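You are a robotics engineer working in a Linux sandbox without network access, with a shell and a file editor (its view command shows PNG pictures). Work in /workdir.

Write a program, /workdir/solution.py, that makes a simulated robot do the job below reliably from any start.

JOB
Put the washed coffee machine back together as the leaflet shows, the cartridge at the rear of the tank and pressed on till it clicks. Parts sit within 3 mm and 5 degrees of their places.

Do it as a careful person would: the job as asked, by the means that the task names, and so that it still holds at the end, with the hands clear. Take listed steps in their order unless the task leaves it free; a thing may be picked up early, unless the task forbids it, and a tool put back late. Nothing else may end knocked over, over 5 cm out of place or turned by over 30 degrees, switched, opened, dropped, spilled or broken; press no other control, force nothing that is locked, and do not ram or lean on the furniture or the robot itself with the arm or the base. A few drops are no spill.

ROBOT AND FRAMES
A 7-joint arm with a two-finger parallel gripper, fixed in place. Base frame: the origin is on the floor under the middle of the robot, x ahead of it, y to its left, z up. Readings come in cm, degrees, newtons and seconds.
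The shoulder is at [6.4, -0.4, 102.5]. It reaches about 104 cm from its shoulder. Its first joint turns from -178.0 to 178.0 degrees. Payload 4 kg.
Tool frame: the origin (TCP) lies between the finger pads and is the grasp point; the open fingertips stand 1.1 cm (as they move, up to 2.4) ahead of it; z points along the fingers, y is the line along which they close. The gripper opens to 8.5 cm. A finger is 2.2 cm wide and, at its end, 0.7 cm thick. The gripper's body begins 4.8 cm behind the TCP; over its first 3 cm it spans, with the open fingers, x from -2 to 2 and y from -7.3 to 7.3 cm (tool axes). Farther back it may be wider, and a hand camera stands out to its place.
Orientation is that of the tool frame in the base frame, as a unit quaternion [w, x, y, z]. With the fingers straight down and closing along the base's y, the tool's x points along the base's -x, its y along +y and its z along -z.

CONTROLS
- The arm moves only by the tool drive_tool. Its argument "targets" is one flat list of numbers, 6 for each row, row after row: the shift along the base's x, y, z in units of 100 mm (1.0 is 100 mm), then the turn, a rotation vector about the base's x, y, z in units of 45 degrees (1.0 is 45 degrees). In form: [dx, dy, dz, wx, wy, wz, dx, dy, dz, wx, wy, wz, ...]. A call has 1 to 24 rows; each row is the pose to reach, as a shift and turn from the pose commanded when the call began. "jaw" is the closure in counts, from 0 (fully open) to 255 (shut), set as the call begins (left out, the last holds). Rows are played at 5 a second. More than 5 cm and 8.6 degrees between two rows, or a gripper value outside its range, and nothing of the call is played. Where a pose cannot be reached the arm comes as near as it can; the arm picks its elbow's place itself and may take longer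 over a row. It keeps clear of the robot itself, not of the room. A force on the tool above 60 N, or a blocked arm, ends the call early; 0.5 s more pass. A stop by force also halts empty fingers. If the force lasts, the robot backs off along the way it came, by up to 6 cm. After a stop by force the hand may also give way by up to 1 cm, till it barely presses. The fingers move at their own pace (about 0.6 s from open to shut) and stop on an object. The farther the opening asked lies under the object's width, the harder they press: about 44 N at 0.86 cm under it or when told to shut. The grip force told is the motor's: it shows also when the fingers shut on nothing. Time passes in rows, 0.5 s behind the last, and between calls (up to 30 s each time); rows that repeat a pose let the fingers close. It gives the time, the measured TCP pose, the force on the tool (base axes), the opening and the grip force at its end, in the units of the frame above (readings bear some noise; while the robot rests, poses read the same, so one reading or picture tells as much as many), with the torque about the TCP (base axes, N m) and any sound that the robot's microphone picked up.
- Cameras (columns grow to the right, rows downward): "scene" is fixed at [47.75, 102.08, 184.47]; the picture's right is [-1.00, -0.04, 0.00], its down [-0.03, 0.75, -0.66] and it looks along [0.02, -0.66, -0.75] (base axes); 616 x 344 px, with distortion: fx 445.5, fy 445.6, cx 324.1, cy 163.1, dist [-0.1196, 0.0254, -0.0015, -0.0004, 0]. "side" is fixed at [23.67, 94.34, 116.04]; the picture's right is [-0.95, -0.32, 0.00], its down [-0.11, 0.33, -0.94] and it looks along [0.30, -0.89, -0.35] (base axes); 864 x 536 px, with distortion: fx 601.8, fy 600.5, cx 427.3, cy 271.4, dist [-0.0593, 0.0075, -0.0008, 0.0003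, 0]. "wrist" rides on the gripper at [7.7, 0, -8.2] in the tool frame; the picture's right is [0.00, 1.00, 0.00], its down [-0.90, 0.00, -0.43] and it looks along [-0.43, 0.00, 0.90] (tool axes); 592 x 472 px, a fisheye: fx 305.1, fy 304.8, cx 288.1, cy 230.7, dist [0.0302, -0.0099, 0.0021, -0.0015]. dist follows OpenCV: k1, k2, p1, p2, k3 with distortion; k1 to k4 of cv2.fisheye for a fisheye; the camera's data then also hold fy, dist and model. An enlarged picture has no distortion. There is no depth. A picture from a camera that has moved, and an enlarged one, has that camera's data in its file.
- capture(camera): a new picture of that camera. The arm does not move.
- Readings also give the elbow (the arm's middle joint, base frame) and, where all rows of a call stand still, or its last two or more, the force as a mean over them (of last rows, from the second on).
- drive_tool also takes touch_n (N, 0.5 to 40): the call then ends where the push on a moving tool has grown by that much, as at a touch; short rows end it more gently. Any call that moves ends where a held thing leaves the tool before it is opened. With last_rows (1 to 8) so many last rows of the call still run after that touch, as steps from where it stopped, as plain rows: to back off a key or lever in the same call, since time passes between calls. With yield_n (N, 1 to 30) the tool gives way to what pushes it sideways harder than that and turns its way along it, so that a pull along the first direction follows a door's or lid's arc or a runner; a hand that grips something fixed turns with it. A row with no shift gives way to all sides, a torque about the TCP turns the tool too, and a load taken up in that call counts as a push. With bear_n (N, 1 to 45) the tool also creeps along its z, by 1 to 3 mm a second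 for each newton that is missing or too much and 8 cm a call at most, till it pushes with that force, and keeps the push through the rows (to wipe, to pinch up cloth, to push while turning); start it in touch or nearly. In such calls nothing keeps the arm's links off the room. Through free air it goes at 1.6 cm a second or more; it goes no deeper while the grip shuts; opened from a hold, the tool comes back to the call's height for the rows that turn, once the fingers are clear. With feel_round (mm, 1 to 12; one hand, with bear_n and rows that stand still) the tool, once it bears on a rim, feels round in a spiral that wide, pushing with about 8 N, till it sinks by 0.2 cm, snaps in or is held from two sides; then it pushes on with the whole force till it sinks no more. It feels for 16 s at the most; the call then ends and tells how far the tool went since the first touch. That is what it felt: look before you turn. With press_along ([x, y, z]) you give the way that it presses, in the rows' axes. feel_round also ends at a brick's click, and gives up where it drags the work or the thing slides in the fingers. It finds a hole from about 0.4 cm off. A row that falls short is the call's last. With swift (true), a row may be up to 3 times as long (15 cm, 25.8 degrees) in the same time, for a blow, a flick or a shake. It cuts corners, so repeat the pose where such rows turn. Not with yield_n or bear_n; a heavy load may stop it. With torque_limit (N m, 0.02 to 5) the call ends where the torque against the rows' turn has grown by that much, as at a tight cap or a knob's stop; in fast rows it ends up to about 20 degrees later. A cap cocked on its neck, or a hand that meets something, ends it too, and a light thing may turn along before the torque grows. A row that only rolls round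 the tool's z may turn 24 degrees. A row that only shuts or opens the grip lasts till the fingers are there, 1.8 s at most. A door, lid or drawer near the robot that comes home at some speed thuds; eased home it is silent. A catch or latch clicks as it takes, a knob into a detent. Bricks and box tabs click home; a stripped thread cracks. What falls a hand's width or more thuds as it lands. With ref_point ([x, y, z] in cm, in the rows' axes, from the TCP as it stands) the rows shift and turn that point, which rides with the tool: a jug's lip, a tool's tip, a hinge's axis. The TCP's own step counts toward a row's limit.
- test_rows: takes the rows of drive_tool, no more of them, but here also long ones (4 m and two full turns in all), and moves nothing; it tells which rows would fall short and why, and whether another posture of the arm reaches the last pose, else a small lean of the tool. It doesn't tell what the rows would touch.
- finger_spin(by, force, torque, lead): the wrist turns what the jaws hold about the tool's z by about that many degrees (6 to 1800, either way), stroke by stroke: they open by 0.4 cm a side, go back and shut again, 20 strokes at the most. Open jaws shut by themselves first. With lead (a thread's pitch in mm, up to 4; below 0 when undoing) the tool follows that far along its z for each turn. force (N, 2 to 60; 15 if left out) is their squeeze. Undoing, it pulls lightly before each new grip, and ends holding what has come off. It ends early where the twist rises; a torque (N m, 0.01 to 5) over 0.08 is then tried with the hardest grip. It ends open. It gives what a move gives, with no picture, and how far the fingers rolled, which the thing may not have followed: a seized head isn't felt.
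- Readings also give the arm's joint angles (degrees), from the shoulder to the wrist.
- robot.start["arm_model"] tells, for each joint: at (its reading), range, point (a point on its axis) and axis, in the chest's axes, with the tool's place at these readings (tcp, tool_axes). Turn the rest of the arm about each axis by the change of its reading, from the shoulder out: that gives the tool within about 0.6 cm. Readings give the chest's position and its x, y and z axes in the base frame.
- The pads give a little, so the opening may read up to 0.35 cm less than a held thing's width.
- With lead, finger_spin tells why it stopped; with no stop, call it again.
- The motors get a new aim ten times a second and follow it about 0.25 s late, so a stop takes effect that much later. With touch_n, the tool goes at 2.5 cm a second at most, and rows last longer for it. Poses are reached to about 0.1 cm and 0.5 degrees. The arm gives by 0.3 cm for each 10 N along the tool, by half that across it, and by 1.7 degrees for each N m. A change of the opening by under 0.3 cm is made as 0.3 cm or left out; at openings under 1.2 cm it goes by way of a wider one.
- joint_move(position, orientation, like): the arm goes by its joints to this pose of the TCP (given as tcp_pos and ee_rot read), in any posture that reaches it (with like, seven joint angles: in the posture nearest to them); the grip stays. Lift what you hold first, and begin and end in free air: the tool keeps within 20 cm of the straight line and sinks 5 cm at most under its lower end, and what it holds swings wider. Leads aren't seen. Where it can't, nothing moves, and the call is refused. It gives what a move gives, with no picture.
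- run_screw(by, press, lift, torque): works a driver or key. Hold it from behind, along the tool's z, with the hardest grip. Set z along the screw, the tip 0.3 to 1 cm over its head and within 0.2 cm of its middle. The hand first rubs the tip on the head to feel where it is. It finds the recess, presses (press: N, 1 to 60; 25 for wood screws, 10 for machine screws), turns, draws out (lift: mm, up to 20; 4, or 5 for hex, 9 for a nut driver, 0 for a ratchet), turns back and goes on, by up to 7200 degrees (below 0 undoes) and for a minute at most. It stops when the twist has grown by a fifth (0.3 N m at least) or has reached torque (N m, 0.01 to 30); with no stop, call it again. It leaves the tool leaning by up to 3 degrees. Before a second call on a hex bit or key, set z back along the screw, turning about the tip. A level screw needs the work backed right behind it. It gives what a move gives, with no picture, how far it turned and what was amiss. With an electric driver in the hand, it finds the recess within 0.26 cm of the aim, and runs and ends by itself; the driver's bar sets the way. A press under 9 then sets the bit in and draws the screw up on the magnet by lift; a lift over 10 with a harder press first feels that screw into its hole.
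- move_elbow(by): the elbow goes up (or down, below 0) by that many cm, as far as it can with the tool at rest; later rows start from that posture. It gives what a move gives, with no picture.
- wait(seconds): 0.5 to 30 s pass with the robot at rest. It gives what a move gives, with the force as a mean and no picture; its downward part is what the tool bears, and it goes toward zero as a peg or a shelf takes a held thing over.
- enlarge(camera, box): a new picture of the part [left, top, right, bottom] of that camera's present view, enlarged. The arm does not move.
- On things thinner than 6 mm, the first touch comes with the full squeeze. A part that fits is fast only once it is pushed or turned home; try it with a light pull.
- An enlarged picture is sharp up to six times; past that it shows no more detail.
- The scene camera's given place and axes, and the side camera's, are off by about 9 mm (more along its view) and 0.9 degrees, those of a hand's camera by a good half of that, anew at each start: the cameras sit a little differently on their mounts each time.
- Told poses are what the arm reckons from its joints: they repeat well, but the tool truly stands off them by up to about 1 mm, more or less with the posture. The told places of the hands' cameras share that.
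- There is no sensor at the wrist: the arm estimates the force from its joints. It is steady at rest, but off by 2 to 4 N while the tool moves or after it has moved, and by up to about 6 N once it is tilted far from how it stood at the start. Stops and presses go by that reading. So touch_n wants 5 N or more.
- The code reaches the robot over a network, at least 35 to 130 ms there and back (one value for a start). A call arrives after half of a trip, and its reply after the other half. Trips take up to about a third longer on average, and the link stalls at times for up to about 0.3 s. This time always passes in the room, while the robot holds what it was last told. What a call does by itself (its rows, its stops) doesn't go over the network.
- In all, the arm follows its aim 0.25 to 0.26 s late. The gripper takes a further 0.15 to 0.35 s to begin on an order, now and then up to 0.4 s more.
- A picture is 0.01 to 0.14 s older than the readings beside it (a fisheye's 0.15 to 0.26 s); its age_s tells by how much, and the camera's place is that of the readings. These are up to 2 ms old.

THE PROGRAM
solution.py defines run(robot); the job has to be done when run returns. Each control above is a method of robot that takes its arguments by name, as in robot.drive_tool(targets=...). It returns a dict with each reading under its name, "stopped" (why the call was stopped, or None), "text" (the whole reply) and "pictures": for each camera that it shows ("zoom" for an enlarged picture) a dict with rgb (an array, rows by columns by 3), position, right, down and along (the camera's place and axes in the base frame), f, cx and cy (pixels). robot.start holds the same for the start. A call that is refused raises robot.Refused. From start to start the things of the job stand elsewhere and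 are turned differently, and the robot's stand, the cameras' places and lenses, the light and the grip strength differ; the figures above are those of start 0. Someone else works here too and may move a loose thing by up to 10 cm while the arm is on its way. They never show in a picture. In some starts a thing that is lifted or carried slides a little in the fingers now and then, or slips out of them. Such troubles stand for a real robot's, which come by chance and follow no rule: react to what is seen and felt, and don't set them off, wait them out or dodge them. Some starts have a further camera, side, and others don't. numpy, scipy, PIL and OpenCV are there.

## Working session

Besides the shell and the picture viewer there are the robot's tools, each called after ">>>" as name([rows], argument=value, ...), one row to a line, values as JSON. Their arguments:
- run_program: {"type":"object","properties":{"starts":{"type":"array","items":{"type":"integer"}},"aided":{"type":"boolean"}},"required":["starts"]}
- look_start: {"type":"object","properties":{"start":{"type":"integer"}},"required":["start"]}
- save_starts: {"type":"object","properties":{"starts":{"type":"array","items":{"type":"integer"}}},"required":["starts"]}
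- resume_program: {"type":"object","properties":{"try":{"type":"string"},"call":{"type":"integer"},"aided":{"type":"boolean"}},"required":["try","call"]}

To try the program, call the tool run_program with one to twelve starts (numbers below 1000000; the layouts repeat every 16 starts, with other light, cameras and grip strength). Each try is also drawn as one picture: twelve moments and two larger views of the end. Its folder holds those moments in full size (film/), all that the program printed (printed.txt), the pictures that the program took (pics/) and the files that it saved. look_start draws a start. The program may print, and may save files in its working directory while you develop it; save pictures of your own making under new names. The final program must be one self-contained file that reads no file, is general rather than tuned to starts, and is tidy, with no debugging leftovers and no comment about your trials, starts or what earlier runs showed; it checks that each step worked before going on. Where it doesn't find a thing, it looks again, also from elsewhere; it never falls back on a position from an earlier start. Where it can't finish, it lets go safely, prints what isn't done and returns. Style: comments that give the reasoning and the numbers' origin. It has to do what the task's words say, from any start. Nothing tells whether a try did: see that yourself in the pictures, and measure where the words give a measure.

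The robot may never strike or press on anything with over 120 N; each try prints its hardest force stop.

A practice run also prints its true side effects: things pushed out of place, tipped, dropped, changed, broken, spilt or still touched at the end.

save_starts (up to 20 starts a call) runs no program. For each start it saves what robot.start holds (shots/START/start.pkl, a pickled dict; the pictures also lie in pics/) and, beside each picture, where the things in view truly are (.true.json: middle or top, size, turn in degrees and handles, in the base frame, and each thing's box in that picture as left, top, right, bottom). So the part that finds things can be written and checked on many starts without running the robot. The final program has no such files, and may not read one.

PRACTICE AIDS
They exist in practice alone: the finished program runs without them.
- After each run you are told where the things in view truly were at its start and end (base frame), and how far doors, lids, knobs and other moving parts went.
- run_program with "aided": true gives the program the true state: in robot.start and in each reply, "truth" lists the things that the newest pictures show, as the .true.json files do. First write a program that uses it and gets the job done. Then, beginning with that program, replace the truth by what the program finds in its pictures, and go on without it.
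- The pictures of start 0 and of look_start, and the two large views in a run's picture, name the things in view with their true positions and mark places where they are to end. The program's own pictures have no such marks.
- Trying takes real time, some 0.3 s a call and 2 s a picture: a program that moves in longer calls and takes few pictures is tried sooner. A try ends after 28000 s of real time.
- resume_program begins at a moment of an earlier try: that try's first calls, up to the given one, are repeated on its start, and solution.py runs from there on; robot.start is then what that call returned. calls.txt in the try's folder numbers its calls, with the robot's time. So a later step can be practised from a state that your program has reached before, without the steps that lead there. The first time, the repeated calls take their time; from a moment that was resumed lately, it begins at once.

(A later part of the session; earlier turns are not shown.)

View /workdir/tmp/a.png

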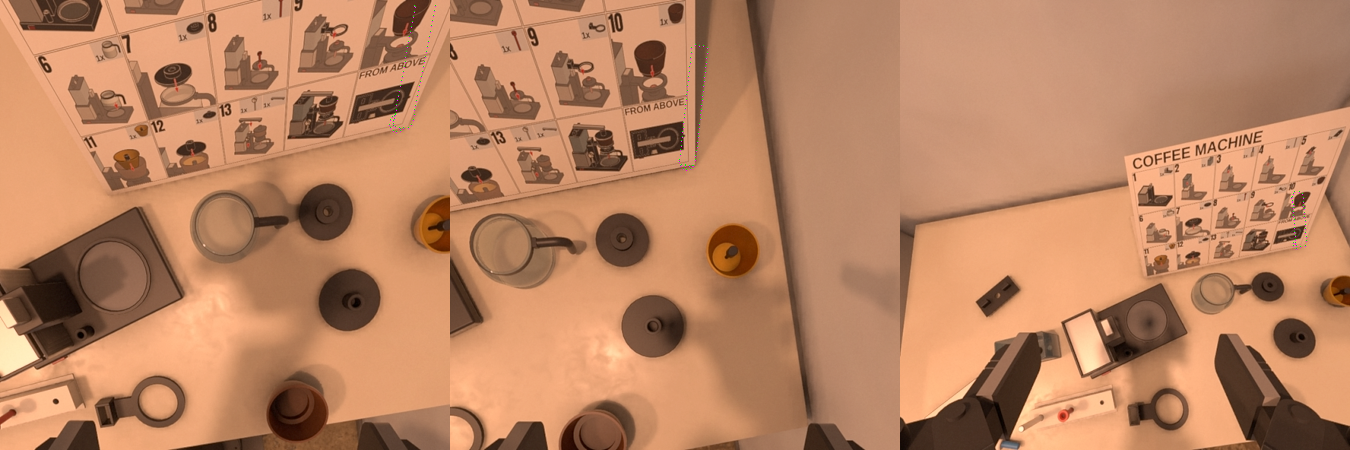

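```bash
cd /workdir; wc -l src/*.py; cat src/d_arm.py
```

```text
   241 src/a_geometry.py
   248 src/b_parts.py
   482 src/c_vision.py
   220 src/d_arm.py
   174 src/e_scene.py
   253 src/f_plan.py
   505 src/g_look.py
   447 src/h_job.py
  2570 total
from c_vision import *


# ----------------------------------------------------------------------------------------
# The arm.
# ----------------------------------------------------------------------------------------
class Trouble(Exception):
    """A step didn't go as it should; the message says what was seen or felt."""


class Missing(Trouble):
    """A thing can't be found, so that trying again is of no use."""


class NoGrip(Trouble):
    """The hand can't get at a part as it lies, or can't bring it where it is to go."""


# Shoulder to elbow, elbow to wrist and wrist to TCP, from the robot's arm model.
UPPER_ARM, FOREARM, HAND = 42.08, 31.43, 30.95
# The wrist is kept 0.9 cm short of the stretched arm and 2 cm short of the folded one.
FARTHEST, NEAREST = 72.6, 26.5
# A row may take 5 cm and 8.6 degrees; a call 24 rows.
ROW_CM, ROW_DEGREES, ROWS = 4.0, 7.0, 24
FINGERS_DOWN = turn(X, 180)


def line(a, b, count=20):
    """Poses along the straight way from a to b."""
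    spin = rotvec(b @ inv(a))
    return np.array([shift(a[:3, 3] + u * (b - a)[:3, 3]) @ twist(np.r_[0, 0, 0, u * spin]) @ shift(-a[:3, 3]) @ a
                     for u in np.linspace(0, 1, count)])


def paced(way, pace=ROW_CM):
    """Rows along a way of closely spaced poses. It starts and ends with a half step, so that
    corners aren't cut and a held part isn't jerked."""
    turns = Rotation.from_matrix(way[:, :3, :3])
    lengths = np.maximum(np.linalg.norm(np.diff(way[:, :3, 3], axis=0), axis=1) / pace,
                         np.degrees((turns[1:] * turns[:-1].inv()).magnitude()) / ROW_DEGREES) + 1e-6
    gone = np.r_[0, np.cumsum(lengths)]
    count = int(np.ceil(gone[-1]))
    marks = np.r_[(np.arange(count) + 0.5) / count, 1] * gone[-1]
    rows = np.tile(np.eye(4), (len(marks), 1, 1))
    rows[:, :3, :3] = Slerp(gone, turns)(marks).as_matrix()
    rows[:, :3, 3] = np.column_stack([np.interp(marks, gone, way[:, k, 3]) for k in range(3)])
    return rows


def elbow_up(wrist):
    """For wrist points, from the shoulder: the elbow, the forearm's direction and the elbow's axis."""
    span = np.linalg.norm(wrist, axis=-1, keepdims=True)
    out = wrist / span
    side = unit(np.cross(Z, out))
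    ahead = (UPPER_ARM ** 2 - FOREARM ** 2 + span ** 2) / (2 * span)
    elbow = ahead * out + np.sqrt(np.maximum(UPPER_ARM ** 2 - ahead ** 2, 0)) * np.cross(out, side)
    return elbow, unit(wrist - elbow), side


class Arm:
    """Moves the robot and keeps its latest readings."""

    def __init__(self, robot):
        self.robot = robot
        model, self.chest = robot.start['arm_model'], np.array(robot.start['chest position'])
        self.joints = list(zip(self.chest + model['point'], unit(model['axis']), model['at']))
        self.first_pose = frame(self.chest + model['tcp'], *model['tool_axes'])
        self.shoulder = self.chest + [*model['point'][0][:2], model['point'][1][2]]
        self.clicks = 0
        self.note(robot.start)

    def note(self, reply):
        w, x, y, z = reply['ee_rot']
        self.pose = frame(reply['tcp_pos'], *Rotation.from_quat([x, y, z, w]).as_matrix().T)
        self.opening = float(np.clip(reply['gripper_width'], 0, FULL_OPENING))
        self.force = np.array(reply.get('mean force', reply['contact_force']), float)
        self.angles, self.stopped = np.array(reply['joint angles']), reply['stopped']
        self.clicks += any(word in str(reply.get('heard')) for word in ('snap', 'click'))

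    # ------------------------------------------------------------------ reach
    def wrist(self, poses):
        return poses[..., :3, 3] - HAND * poses[..., :3, 2] - self.shoulder

    def posture(self, poses, like=0.0):
        """Tool poses as the arm has them with its elbow up: the wrist's bearing, radius and height
        from the shoulder, and its roll, bend and spin (the last three joints). The arm's limits
        are plain bounds on these, so it can follow any straight line between two postures. Of
        the wrist's two ways to bend, it is the one whose roll is nearer to `like`."""
        x, z, wrist = poses[..., :3, 0], poses[..., :3, 2], self.wrist(poses)
        _, fore, side = elbow_up(wrist)
        hinge = unit(np.cross(fore, z))
        usual = side * np.cos(np.radians(like)) + np.cross(side, fore) * np.sin(np.radians(like))
        hinge = hinge * np.where(np.sum(hinge * usual, -1, keepdims=True) < 0, -1, 1)

        def angle(a, b, c):
            return np.degrees(np.arctan2(np.sum(a * b, -1), np.sum(a * c, -1)))

        return np.stack([angle(wrist, Y, X), np.linalg.norm(wrist[..., :2], axis=-1), wrist[..., 2],
                         angle(hinge, np.cross(side, fore), side), angle(z, np.cross(hinge, fore), fore),
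                         angle(x, hinge, np.cross(z, hinge))], -1)

    def pose_of(self, posture):
        bearing, radius, height, roll, bend, spin = posture
        wrist = radius * radial(bearing) + height * Z
        _, fore, side = elbow_up(wrist)
        hinge = apply(turn(fore, -roll), side)
        z = apply(turn(hinge, bend), fore)
        x = apply(turn(z, -spin), np.cross(z, hinge))
        return frame(self.shoulder + wrist + HAND * z, x, np.cross(z, x), z)

    def angles_for(self, pose, like=0.0):
        """The joint angles of a pose's posture."""
        bearing, _, _, roll, bend, spin = self.posture(pose, like)
        elbow, fore, _ = elbow_up(self.wrist(pose))
        return np.array([bearing, heading((elbow[2], elbow @ radial(bearing))), 0, angle_between(elbow, fore), roll, bend, spin])

    def forward(self, angles):
        """The tool's poses for rows of joint angles."""
        poses = np.eye(4)
        for (point, axis, at), column in zip(self.joints, angles.T):
            poses = poses @ shift(point) @ np.array([turn(axis, angle - at) for angle in column]) @ shift(-point)
        return poses @ self.first_pose

    def strain(self, poses):
        """What each tool pose costs the arm: 0 if it is easy, infinite if it is out of reach. The
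        limits leave room, as the arm moves its elbow and that changes the wrist's angles."""
        _, radius, height, roll, bend, spin = np.moveaxis(self.posture(poses), -1, 0)
        span = np.hypot(radius, height)
        out = np.linalg.norm(poses[..., :2, 3] - self.shoulder[:2], axis=-1)
        cost = 0
        for value, easy, limit in ((span, 67, FARTHEST), (span, 34, NEAREST), (bend, 100, 114), (bend, -25, -90),
                                   (np.abs(bend), 28, 14), (np.abs(roll), 50, 115), (np.abs(spin), 100, 155),
                                   (out, 28, 20), (radius, 28, 20)):
            share = np.maximum((value - easy) / (limit - easy), 0)
            cost = cost + np.where(share > 1, np.inf, 1.5 * share ** 2)
        return cost

    def rise(self, pose, by, plumb=False):
        """A way up from a pose. It draws in as far as the wrist needs to reach or, if `plumb`, leans the
        hand over the TCP for that. It leans out where the wrist would bend too far. Where the wrist would
        come straight, at which the arm swings its elbow round, it is kept as it is; the hand then swings
        up by half as much again."""
        if by <= 0:
            return pose[None]
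        first = self.posture(pose)
        for stiff in (False, True):
            way = []
            for height in np.linspace(0, by / 1.5 if stiff else by, 8)[1:]:
                up = shift(0, 0, height) @ pose
                _, radius, level = self.posture(up)[:3]
                limits = np.sqrt(np.maximum(np.array([NEAREST + 1, FARTHEST - 0.2]) ** 2 - level ** 2, 20 ** 2))
                inward = self.wrist(up) * [1, 1, 0] * (np.clip(radius, *limits) / radius - 1)
                lean = plumb * np.degrees(np.cross(inward, up[:3, 2]) / HAND)
                up = shift(self.shoulder + self.wrist(up) + inward) @ twist(np.r_[0, 0, 0, lean]) @ shift(
                    -up[:3, 3]) @ up @ shift(0, 0, HAND)
                way.append(np.minimum(self.posture(up, first[3]), [999, 999, 999, 999, 114, 999]))
            way = np.array(way)
            if stiff:
                way[:, 3:] = first[3:]
            if (np.min(way[:, 4] * np.sign(first[4])) > min(abs(first[4]), 24) - 1
                    and np.abs(way[:, 3] - first[3]).max() < 45 and np.abs(way[:, 5]).max() < 160):
                break
        return np.array([pose] + [self.pose_of(posture) for posture in way])

    # ------------------------------------------------------------------ moves
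    def drive(self, **arguments):
        try:
            self.note(self.robot.drive_tool(**arguments))
        except self.robot.Refused as refusal:
            raise Trouble(f'a move was refused: {refusal}')

    def play(self, poses, **options):
        """Drives through the poses; tells whether it got to the last. Each call's rows count from
        the measured pose, which takes out what the arm sags under a load."""
        poses = list(poses)
        while poses:
            rows = np.array([np.r_[pose[:3, 3] - self.pose[:3, 3], rotvec(pose @ inv(self.pose))]
                             for pose in poses[:ROWS]])
            # Far round, rotation vectors lie farther apart than the turns they stand for.
            too_far = np.linalg.norm(np.diff(rows[:, 3:], axis=0), axis=1) > 8.3
            count = 1 + np.argmax(too_far) if too_far.any() else len(rows)
            targets = (rows[:count] / np.repeat([10, 45], 3)).ravel().tolist()
            self.drive(targets=targets, **options)
            miss = inv(poses[count - 1]) @ self.pose
            if self.stopped or np.linalg.norm(miss[:3, 3]) > 0.8 or np.linalg.norm(rotvec(miss)) > 1.3:
                return False
            poses = poses[count:]
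        return True

    def glide(self, pose, pace=2.0, **options):
        """Goes straight to a pose nearby and comes to rest there."""
        return self.play([*paced(line(self.pose, pose, 2), pace), pose], **options)

    def open_to(self, opening):
        """Sets the fingers and stands still till they are there (1.4 s, with their delay)."""
        jaw = int(round(255 * np.clip(1 - opening / FULL_OPENING, 0, 1)))
        self.drive(targets=[0.0] * 6 * 5, jaw=jaw)

    def bear(self, force, **options):
        """Presses straight down with that force for 1.6 s."""
        self.drive(targets=[0.0] * 6 * 8, bear_n=force, press_along=[0, 0, -1], **options)

    def swing(self, angles, pose):
        """Goes by the joints, through rows of angles, to the pose that they end at. This is what
        keeps the elbow up. It is split up till joints that turn evenly keep within about a
        centimetre of that way, and so near each chord that the robot needs no detour."""
        way = self.forward(angles)
        ends = way[[0, -1], :3, 3]
        aside = np.linalg.norm(way[:, :3, 3] - np.linspace(*ends, len(way)), axis=1).max()
        even = self.forward(np.linspace(*angles[[0, -1]], len(way)))
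        bent = np.linalg.norm((even - way)[:, :3] * [8, 8, 8, 1], axis=(1, 2)).max() > 1.2
        if len(way) > 4 and (bent or aside > 14 or way[:, 2, 3].min() < ends[:, 2].min() - 3):
            half = len(way) // 2
            return self.swing(angles[:half + 1], way[half]) and self.swing(angles[half:], pose)
        try:
            self.note(self.robot.joint_move(position=pose[:3, 3].tolist(), like=angles[-1].tolist(),
                                            orientation=np.roll(Rotation.from_matrix(pose[:3, :3]).as_quat(), 1).tolist()))
        except self.robot.Refused:
            return self.play(paced(np.array([self.pose, *way[1:-1], pose])))
        return not self.stopped
```

```bash
cd /workdir; cat src/h_job.py
```

```text
from g_look import *


# ----------------------------------------------------------------------------------------
# The job.
# ----------------------------------------------------------------------------------------
# The force reading is off by up to 4 N in motion, so a touch counts from this much (N) on.
TOUCH = 7.0
# Steps of a quarter centimetre (cm a row): the arm runs on by one and a quarter after a touch, 10 N.
CREEP = 0.25
# A part waits this far (cm) over the rim of its seat while the camera lines it up.
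HOVER = 1.2
# The job allows 0.3 cm and 5 degrees; this leaves room for the camera's error.
WITHIN = (0.21, 3.7)
# These parts' seats leave them no room to be off to the side, once they are down.
SNUG = ('tank', 'pipe', 'tank lid', 'bracket', 'basket', 'scoop', 'outlet arm')


class Job(Lookout):
    def __init__(self, robot):
        super().__init__(robot)
        self.surveyed = self.reviewed = self.clicked = False
        # For each part in the machine that has been checked: whether it sits well.
        self.checked = {}
        # How often each part has missed its seat, and how often it has been set right there.
        self.misses, self.mends = dict.fromkeys(ORDER, 0), dict.fromkeys(ORDER, 0)

    # ------------------------------------------------------------------ seats
    def in_machine(self, name):
        return self.scene.bases.get(name) == 'machine'

    def top(self, name):
        model, pose = self.scene.bodies([name])[0]
        return apply(pose, model.points[:, 2].max() * Z)

    def seat(self, name):
        """Where a part is to go: its place in the machine, moved as its carrier stands off its own."""
        poses, part = self.scene.poses, PARTS[name]
        pose = poses['machine'] @ part.seat
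        if not self.in_machine(part.carrier):
            return pose
        carrier = PARTS[part.carrier]
        entry = apply(part.seat, part.rim * Z)
        origin = apply(poses[part.carrier] @ inv(carrier.seat), entry) if carrier.turns else apply(
            poses[part.carrier], (0, 0, entry[2] - carrier.seat[2, 3]))
        towards = poses[part.carrier if carrier.turns else 'machine'][:3, 0]
        if name == 'outlet arm':
            towards = self.top('basket lid') - origin
        return shift(*origin[:2], pose[2, 3]) @ turn(Z, heading(towards))

    def target(self, name):
        """Where a part is to end: if it has the room, half way from its carrier's middle to its own
        place in the machine, so that the two parts' errors don't add up."""
        return line(self.seat(name), self.scene.poses['machine'] @ PARTS[name].seat, 3)[int(PARTS[name].loose)]

    def station_pose(self, name, station):
        if station.base == 'block':
            return self.scene.poses['block'] @ inv(station.planner.block) @ station.pose
        return self.seat(name) if station.base else station.pose

    def settle(self, name, views):
        """Measures where a seated part stands, within the play that its seat leaves it."""
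        part = PARTS[name]
        seat = self.scene.poses['machine'] @ self.holders[name]['machine']
        far, lean, spin = part.play
        if name == 'pipe' and self.in_machine('tank lid'):
            # The hole in the lid holds it upright.
            lean /= 4
        guess = refine(views, Guess([(part.model, seat)], [far, far, 0, lean, lean, spin * bool(part.turns)], seat),
                       self.others(name), 0.3)
        moved = inv(seat) @ guess.pose
        if guess.support > SURE and np.all(np.abs(np.r_[moved[:3, 3], rotvec(moved)]) < 2 * guess.give + 0.1):
            self.scene.poses[name] = guess.pose
            return guess.support
        return 0

    # ------------------------------------------------------------------ the part in the hand
    def pads(self):
        """The middle of where the pads press."""
        return self.arm.pose @ shift(0, 0, fingertip(self.arm.opening) - 0.6)

    def refit_held(self, view):
        """Corrects how the part sits in the hand. The pads centre it between them; it can only
        slide along them and swing about the line along which they close. The camera sees a slide
        towards itself poorly, so the part is taken to have stayed unless it clearly hasn't.
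        Tells whether it is where it now seems, as far as the view can show."""
        (model, pose), pads, others = self.in_hand()[0], self.pads(), self.scene.bodies()
        best = Guess([(model, pose)], [0.03, 0.03, 0.03, 0.3, 0.5, 0.4], pads)
        fit([view], [best], others, 0.1)
        if best.count < FEW:
            return True
        for drop, swing in itertools.product((0, 0.6), (0, -8, 8, -18, 18)):
            start = shift(0, 0, -drop) @ pads @ turn(Y, swing) @ inv(pads) @ pose
            guess = Guess([(model, start)], [0.2, 0.04, 0.2, 1, 3, 1.5], pads)
            fit([view], [guess], others, 0.35)
            if guess.support > best.support + 0.04:
                best = guess
            # A part that has missed its seat isn't where it seemed to be, so then all the starts are tried.
            if best.support > 0.65 and not self.misses[self.held]:
                break
        if best.support > 0.35:
            self.grip = inv(best.pose) @ self.arm.pose
        return best.support > 0.35

    # ------------------------------------------------------------------ taking
    def grasp(self, name):
        """Shuts the fingers on a part; returns the station that it is at."""
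        arm, scene, model = self.arm, self.scene, PARTS[name].model
        station, pose, tool, width, grip = Planner(arm, scene, name).next_step(self.seat(name), name not in self.untold)
        aim = inv(scene.poses[name]) @ tool
        try:
            self.travel(tool @ shift(0, 0, -station.approach), opened(width, station.gap), [name, 'machine'])
        except Trouble:
            scene.failed.append(tool)
            raise
        # It is looked at twice more on the way in, as it may be moved at any time.
        for back in (2.5, 0):
            middle = apply(scene.poses[name], model.middle)
            if self.refit(name, [self.view(middle, model.reach + 1.5)], 0.5) > 1.0:
                raise Trouble(f'the {name} has been moved')
            goal = scene.poses[name] @ aim
            beside = goal @ shift(0, 0, (inv(goal) @ arm.pose)[2, 3])
            rows = [*paced(line(arm.pose, beside, 2), 0.4), *paced(line(beside, goal @ shift(0, 0, -back), 2), 0.45)]
            arm.play(rows + rows[-1:], touch_n=TOUCH)
            short = -(inv(goal) @ arm.pose)[2, 3] - back
            if short > 0.3:
                arm.glide(goal @ shift(0, 0, -station.approach))
                raise self.bump(tool, f'the fingers met something {short:.1f} cm short of the {name}')
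        arm.open_to(max(width - 1.2, 0))
        if not -0.45 < arm.opening - width < 0.35 or arm.opening < 0.08:
            felt = arm.opening
            self.let_go(width, station)
            self.lose(name)
            scene.failed.append(tool)
            raise Trouble(f'the fingers shut to {felt:.1f} cm on the {name}, not to {width:.1f}')
        # The pads centre the part between them, but along them it stays where it was seen.
        miss = inv(goal) @ arm.pose
        self.grip, self.width = grip @ shift(miss[:3, 3] * [1, 0, 1]) @ turn(Y, rotvec(miss)[1]), arm.opening
        return station

    def take(self, name):
        arm, scene, model = self.arm, self.scene, PARTS[name].model
        if name in self.untold:
            self.tell_ends(name)
        try:
            station = self.grasp(name)
        except NoGrip:
            # A fresh look may show more room round it.
            self.lose(name)
            raise
        if station.base == 'block':
            self.holders[name]['block'] = inv(scene.poses['block']) @ scene.poses[name]
        self.held, start, perched = name, arm.pose, name in scene.perched
        scene.remove(name)
        # The heaviest part weighs a few newtons; a pull far over that means that it is caught.
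        arm.glide(shift(0, 0, station.depth + HOVER) @ start, 1.0, **({'touch_n': 20} if station.base or perched else {}))
        self.feel_held()
        if arm.stopped:
            arm.glide(start, 0.5, touch_n=BUMP)
            self.lost[name] = apply(self.in_hand()[0][1], model.middle)
            self.let_go(self.width, station)
            raise self.bump(start, f'the {name} is caught')
        self.refit_held(self.view(apply(self.in_hand()[0][1], model.middle), model.reach + 1))

    def let_go(self, width, station):
        """Opens the fingers and draws them back along their length."""
        self.arm.open_to(opened(width, station.gap) + 0.1)
        self.held = None
        self.arm.glide(self.arm.pose @ shift(0, 0, -station.approach), 1.0)

    # ------------------------------------------------------------------ putting
    def put(self, name, to_seat):
        """Brings the held part to its seat, or to the next place on its way there."""
        arm, scene, width = self.arm, self.scene, self.width
        station, pose, tool, _, _ = Planner(arm, scene, name, (self.grip, width)).next_step(self.seat(name), to_seat)
        fall = (pose - station.pose)[2, 3]
        likeness, roll = inv(station.pose) @ shift(0, 0, -fall) @ pose, inv(pose @ self.grip) @ tool

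        def tool_at(height):
            return shift(0, 0, height) @ self.station_pose(name, station) @ likeness @ self.grip @ roll

        hover = station.depth + HOVER
        if station.base:
            self.holders[name][station.base] = inv(scene.poses[station.base]) @ station.pose @ likeness
        self.come_inland(station.pose)
        try:
            self.travel(tool_at(hover), watch=[station.base or 'machine'])
        except Trouble:
            scene.failed.append(tool)
            raise
        for _ in range(3):
            self.line_up(name, station)
            miss = inv(tool_at(hover)) @ arm.pose
            far, angle = np.linalg.norm(miss[:3, 3]), np.linalg.norm(rotvec(miss))
            if far > 2 or angle > 12:
                raise Trouble(f'the {name} is {far:.1f} cm and {angle:.0f} degrees off its line')
            arm.glide(tool_at(hover), 0.5)
            if far < 0.3 and angle < 1.5:
                break
        clicks, pressed_on = arm.clicks, name == 'cartridge' and station.base == 'machine'
        left = self.lower(name, station, tool_at, fall)
        if left or (pressed_on and not self.press(clicks)):
            # A press that fails leaves the part askew in the fingers, so it counts as two misses.
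            self.misses[name] += 1 if left else 2
            arm.glide(tool_at(hover), 1.0, touch_n=20)
            message = f'the {name} stops {left:.1f} cm short' if left else "the cartridge doesn't click"
            if station.base == 'block':
                self.lose('block')
            raise Trouble(message) if station.base else self.bump(tool, message)
        self.held, scene.poses[name] = None, self.station_pose(name, station) @ likeness
        if station.base:
            self.holders[name][station.base] = inv(scene.poses[station.base]) @ scene.poses[name]
            scene.bases[name] = station.base
        if pressed_on:
            self.straighten()
        if name == 'tank lid' and self.in_machine(name):
            scene.poses['pipe'] = self.seat('pipe')
        self.let_go(width, station)
        if station.tilts:
            self.lose(name)
        elif station.base != 'machine':
            model, pose = scene.bodies([name])[0]
            self.refit(name, [self.view(apply(pose, model.middle), model.reach + 2)])

    def line_up(self, name, station):
        """Measures the part in the hand and what it is to go into, in one picture."""
        model, pose = self.in_hand()[0]
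        entry = apply(self.station_pose(name, station), station.depth * Z)
        view = self.view((entry + apply(pose, model.middle)) / 2, max(model.reach + 2, 7))
        if not self.refit_held(view) and station.base:
            self.misses[name] += 1
            raise Trouble(f"the {name} isn't seen where it was in the hand")
        if station.base:
            self.refit(station.base, [view], 0.35)
        if station.base == 'machine':
            for thing in filter(self.in_machine, (PARTS[name].carrier, PARTS[name].guide)):
                self.settle(thing, [view])

    def lead(self, name, height):
        """How far aside a part goes, at that height over its seat, to fetch its guide."""
        seat = self.seat(name)
        if name == 'tank lid':
            # The pipe may lean by half a centimetre; the lid's hole takes it and sets it upright.
            return (self.top('pipe') - seat[:3, 3]) * [1, 1, 0] * np.interp(height, (1.0, 1.8), (0, 1))
        if name == 'outlet arm':
            # Once the socket is on the pipe, which gives by 0.2 cm, the nozzle seeks the lid's knob.
            miss = (apply(inv(seat), self.top('basket lid')) - NOZZLE)[0]
            return np.clip(miss, -0.2, 0.2) * seat[:3, 0] * np.interp(height, (0.7, 1.0), (1, 0))
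        return 0

    def sink(self, name, station, tool_at, fall, aside):
        """Lowers the part till it touches, that far aside of its line."""
        arm, seating = self.arm, station.base == 'machine'
        near = fall + min(PARTS[name].rim / 2, 0.5)
        way = [shift(aside + (self.lead(name, height) if seating else 0)) @ tool_at(height)
               for height in np.r_[np.arange((arm.pose - tool_at(0))[2, 3], near, -CREEP), near]]
        if arm.play(way, touch_n=TOUCH):
            # The last millimetres go slowly, and only as far past the seat as its height may be wrong:
            # a firm push would shake the parts under this one out of place.
            end = shift(aside) @ tool_at(fall or (-0.2 if seating else -0.5))
            end = self.target(name) @ inv(self.seat(name)) @ end if seating else end
            arm.play([*line(way[-1], end, 8), end], touch_n=TOUCH)

    def lower(self, name, station, tool_at, fall):
        """Lowers the part by feel, and seeks the way in where it stops on a rim. Returns how far
        short it stays, 0 if it is home."""
        arm, seating = self.arm, station.base == 'machine'
        # Home and stuck are told apart a good half of the way up the rim; the cartridge has its last 0.8 cm pressed.
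        slack = 0.3 if fall else min(0.6 * PARTS[name].rim, 0.7) if seating else 1.0
        slack += 0.8 * (name == 'cartridge' and seating)
        # Feeling round may take the hand deeper than there is room, or drag the jug round on its plate.
        # Then single spots on a spiral are tried.
        pokes = fall > 1 or (seating and name in ('jug lid', 'tube'))
        for attempt in range(9 if pokes else 3 if station.base else 1):
            if not attempt:
                self.sink(name, station, tool_at, fall, np.zeros(3))
            elif pokes:
                aside = 0.1 * np.sqrt(attempt) * radial(137.5 * attempt)
                arm.play([shift(0, 0, 0.6) @ arm.pose, shift(aside) @ tool_at(fall + left + 0.6)])
                self.sink(name, station, tool_at, fall, aside)
            else:
                arm.bear(9, feel_round=1 + 3 * attempt)
            self.feel_held()
            left = (arm.pose - tool_at(fall))[2, 3]
            if left < slack:
                return 0
        return left

    def press(self, clicks):
        """Presses the cartridge on, step by step up to the 45 N of the hardest push fit, till it
        clicks. Half way it feels round, as it may stand on the spigot's edge."""
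        arm, top = self.arm, self.arm.pose[2, 3]
        for force in (12, 17, 22, 27, 33, 39, 45):
            # Sinking by twice the spigot's height, the hand can only be sliding down the handle.
            if arm.clicks > clicks or top - arm.pose[2, 3] > 1.7:
                break
            arm.bear(force, **({'feel_round': 4} if force == 33 else {}))
        arm.bear(5)
        self.clicked = arm.clicks > clicks
        if not self.clicked:
            # The cartridge has stayed up, and the hand has slid down along it.
            self.grip = inv(shift(0, 0, top - arm.pose[2, 3]) @ self.in_hand()[0][1]) @ arm.pose
        return self.clicked

    def straighten(self):
        """The cartridge rocks on its spigot and stays as it is left, so its top is moved over its
        foot: by sight if the camera can tell, else by where the pads hold it."""
        arm, poses = self.arm, self.scene.poses
        for _ in range(4):
            if self.looks_steeply():
                self.settle('cartridge', [self.view(apply(poses['cartridge'], 7.5 * Z), 3.5)])
                top = self.top('cartridge')
            else:
                pose = arm.pose @ inv(self.grip)
                top = apply(pose, (inv(pose) @ self.pads())[2, 3] * Z)
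            lean = (top - self.seat('cartridge')[:3, 3]) * [1, 1, 0]
            if np.linalg.norm(lean) < 0.15:
                break
            arm.glide(shift(-lean) @ arm.pose, 0.3, touch_n=BUMP)
            poses['cartridge'] = self.seat('cartridge')

    # ------------------------------------------------------------------ checking
    def measure(self, name, views, leeway=0.0):
        """Fits a part in the machine both as seated and as lying anyhow; keeps the better pose.
        Returns its support and whether it is in its place, give or take that `leeway` (cm)."""
        part, scene, target = PARTS[name], self.scene, self.target(name)
        support = self.settle(name, views)
        free = refine(views, self.guess(name), self.others(name), 0.5)
        # With more freedom a fit always does a little better, the more so the fewer edges it has.
        if free.support > max(support + 0.05 + 8 / (free.count + 10), SEEN):
            support, scene.poses[name] = free.support, free.pose
        pose = scene.poses[name]
        # The nozzle goes half a centimetre into the lid's knob, unless it stands on the rim.
        if name == 'outlet arm' and (self.top('basket lid') - apply(pose, NOZZLE))[2] < 0.25 - leeway:
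            return support, False
        miss = apply(pose, part.model.middle) - apply(target, part.model.middle)
        far = np.linalg.norm(miss * ([0.4, 0.4, 1] if name in SNUG else 1))
        angle = min(offset(part.model, pose, target @ likeness, part.turns)[1] for likeness in part.likenesses())
        return support, far < WITHIN[0] + leeway and angle < WITHIN[1]

    def sits(self, name):
        """Whether a part sits well: by a look from where the hand is or, in doubt, from all round."""
        model, pose = self.scene.bodies([name])[0]
        views = [self.view(apply(pose, model.middle), model.reach + 2)]
        support, placed_well = self.measure(name, views)
        if not (placed_well and support > GOOD and self.looks_steeply() and self.edge_count(name, views) > FEW):
            views = self.look_round(apply(pose, model.middle + model.half * Z), 26, model.reach + 4, 3, of=(name, pose))
            # One view tells little about depth, so what it has made of the pose is dropped.
            self.scene.poses[name] = pose
            self.refit('machine', views)
            support, placed_well = self.measure(name, views)
        if support < SEEN:
            self.lose(name)
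            raise Trouble(f'the {name} is not in its seat')
        return placed_well and (name != 'cartridge' or self.clicked)

    def review(self):
        """Looks the machine over from three sides, for parts that have come out of place. From that far,
        the camera's error is larger."""
        views = self.look_round(apply(self.scene.poses['machine'], 13 * Z), 34, 17, 3)
        self.refit('machine', views)
        seated = list(filter(self.in_machine, ORDER))
        # A part that is mostly covered by now can't be judged again.
        for name in [name for name in seated if name in self.checked and self.edge_count(name, views) > FEW * len(views)]:
            support, placed_well = self.measure(name, views, leeway=0.15)
            self.checked[name] &= placed_well
            if support < SEEN:
                self.lose(name)
            elif not placed_well and name in ('scoop', seated[-1]):
                # With nothing on top of it, it can still be set right.
                del self.checked[name]
        self.bumped = False

    # ------------------------------------------------------------------ the steps
    def step(self):
        """Does the next thing that is to be done; tells whether there was one."""
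        if not self.surveyed:
            self.survey()
            self.surveyed = True
        self.find_lost()
        self.checked = {name: well for name, well in self.checked.items() if self.in_machine(name)}
        name = next((name for name in ORDER if name not in self.checked), None)
        if self.checked and (self.bumped or not (name or self.reviewed)):
            self.review()
            self.reviewed = not name
        elif self.held:
            # After two misses the part is set down and taken again, for a grip that is known exactly.
            again = self.misses[self.held] >= 2
            self.misses[self.held] *= not again
            self.put(self.held, to_seat=self.held == name and not again and name not in self.untold)
        elif name is None:
            return False
        elif not self.in_machine(name):
            self.take(name)
        elif (well := self.sits(name)) or self.mends[name] >= 2:
            self.checked[name] = well
        else:
            self.mends[name] += 1
            print(f"The {name} doesn't sit well and is set right.")
            if name == 'cartridge' and self.clicked:
                station = self.grasp(name)
                self.straighten()
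                self.let_go(self.width, station)
            else:
                self.take(name)
        return True

    def work(self):
        """Takes step after step. Each part is allowed thirty steps and eight troubles; having no grip counts as three."""
        troubles, steps = collections.Counter(), collections.Counter()
        while True:
            stage = len(self.checked)
            steps[stage] += 1
            if steps[stage] > 30 or troubles[stage] > 8:
                raise Trouble('trying again is of no use')
            try:
                if not self.step():
                    return
            except Missing:
                raise
            except Trouble as trouble:
                print(f'Trying again: {trouble}.')
                troubles[stage] += 3 if isinstance(trouble, NoGrip) else 1

    def stand_down(self):
        """Sets down what is in the hand and lifts the hand clear."""
        arm = self.arm
        with contextlib.suppress(Trouble):
            if self.held:
                self.put(self.held, to_seat=False)
        with contextlib.suppress(Trouble):
            if self.held:
                # With no better place to be reached, it goes on whatever is under it.
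                arm.glide(shift(0, 0, self.scene.height - arm.pose[2, 3]) @ arm.pose, 2 * CREEP, touch_n=TOUCH)
                arm.open_to(opened(self.width))
            arm.play(paced(arm.rise(arm.pose, 12)), touch_n=BUMP)


def run(robot):
    job = Job(robot)
    try:
        job.work()
    except Trouble as trouble:
        print(f'Stopping: {trouble}.')
    job.stand_down()
    open_steps = [name for name in ORDER if not job.checked.get(name)]
    print(f'Not done: {", ".join(open_steps)}.' if open_steps else 'The coffee machine is together again.')
```

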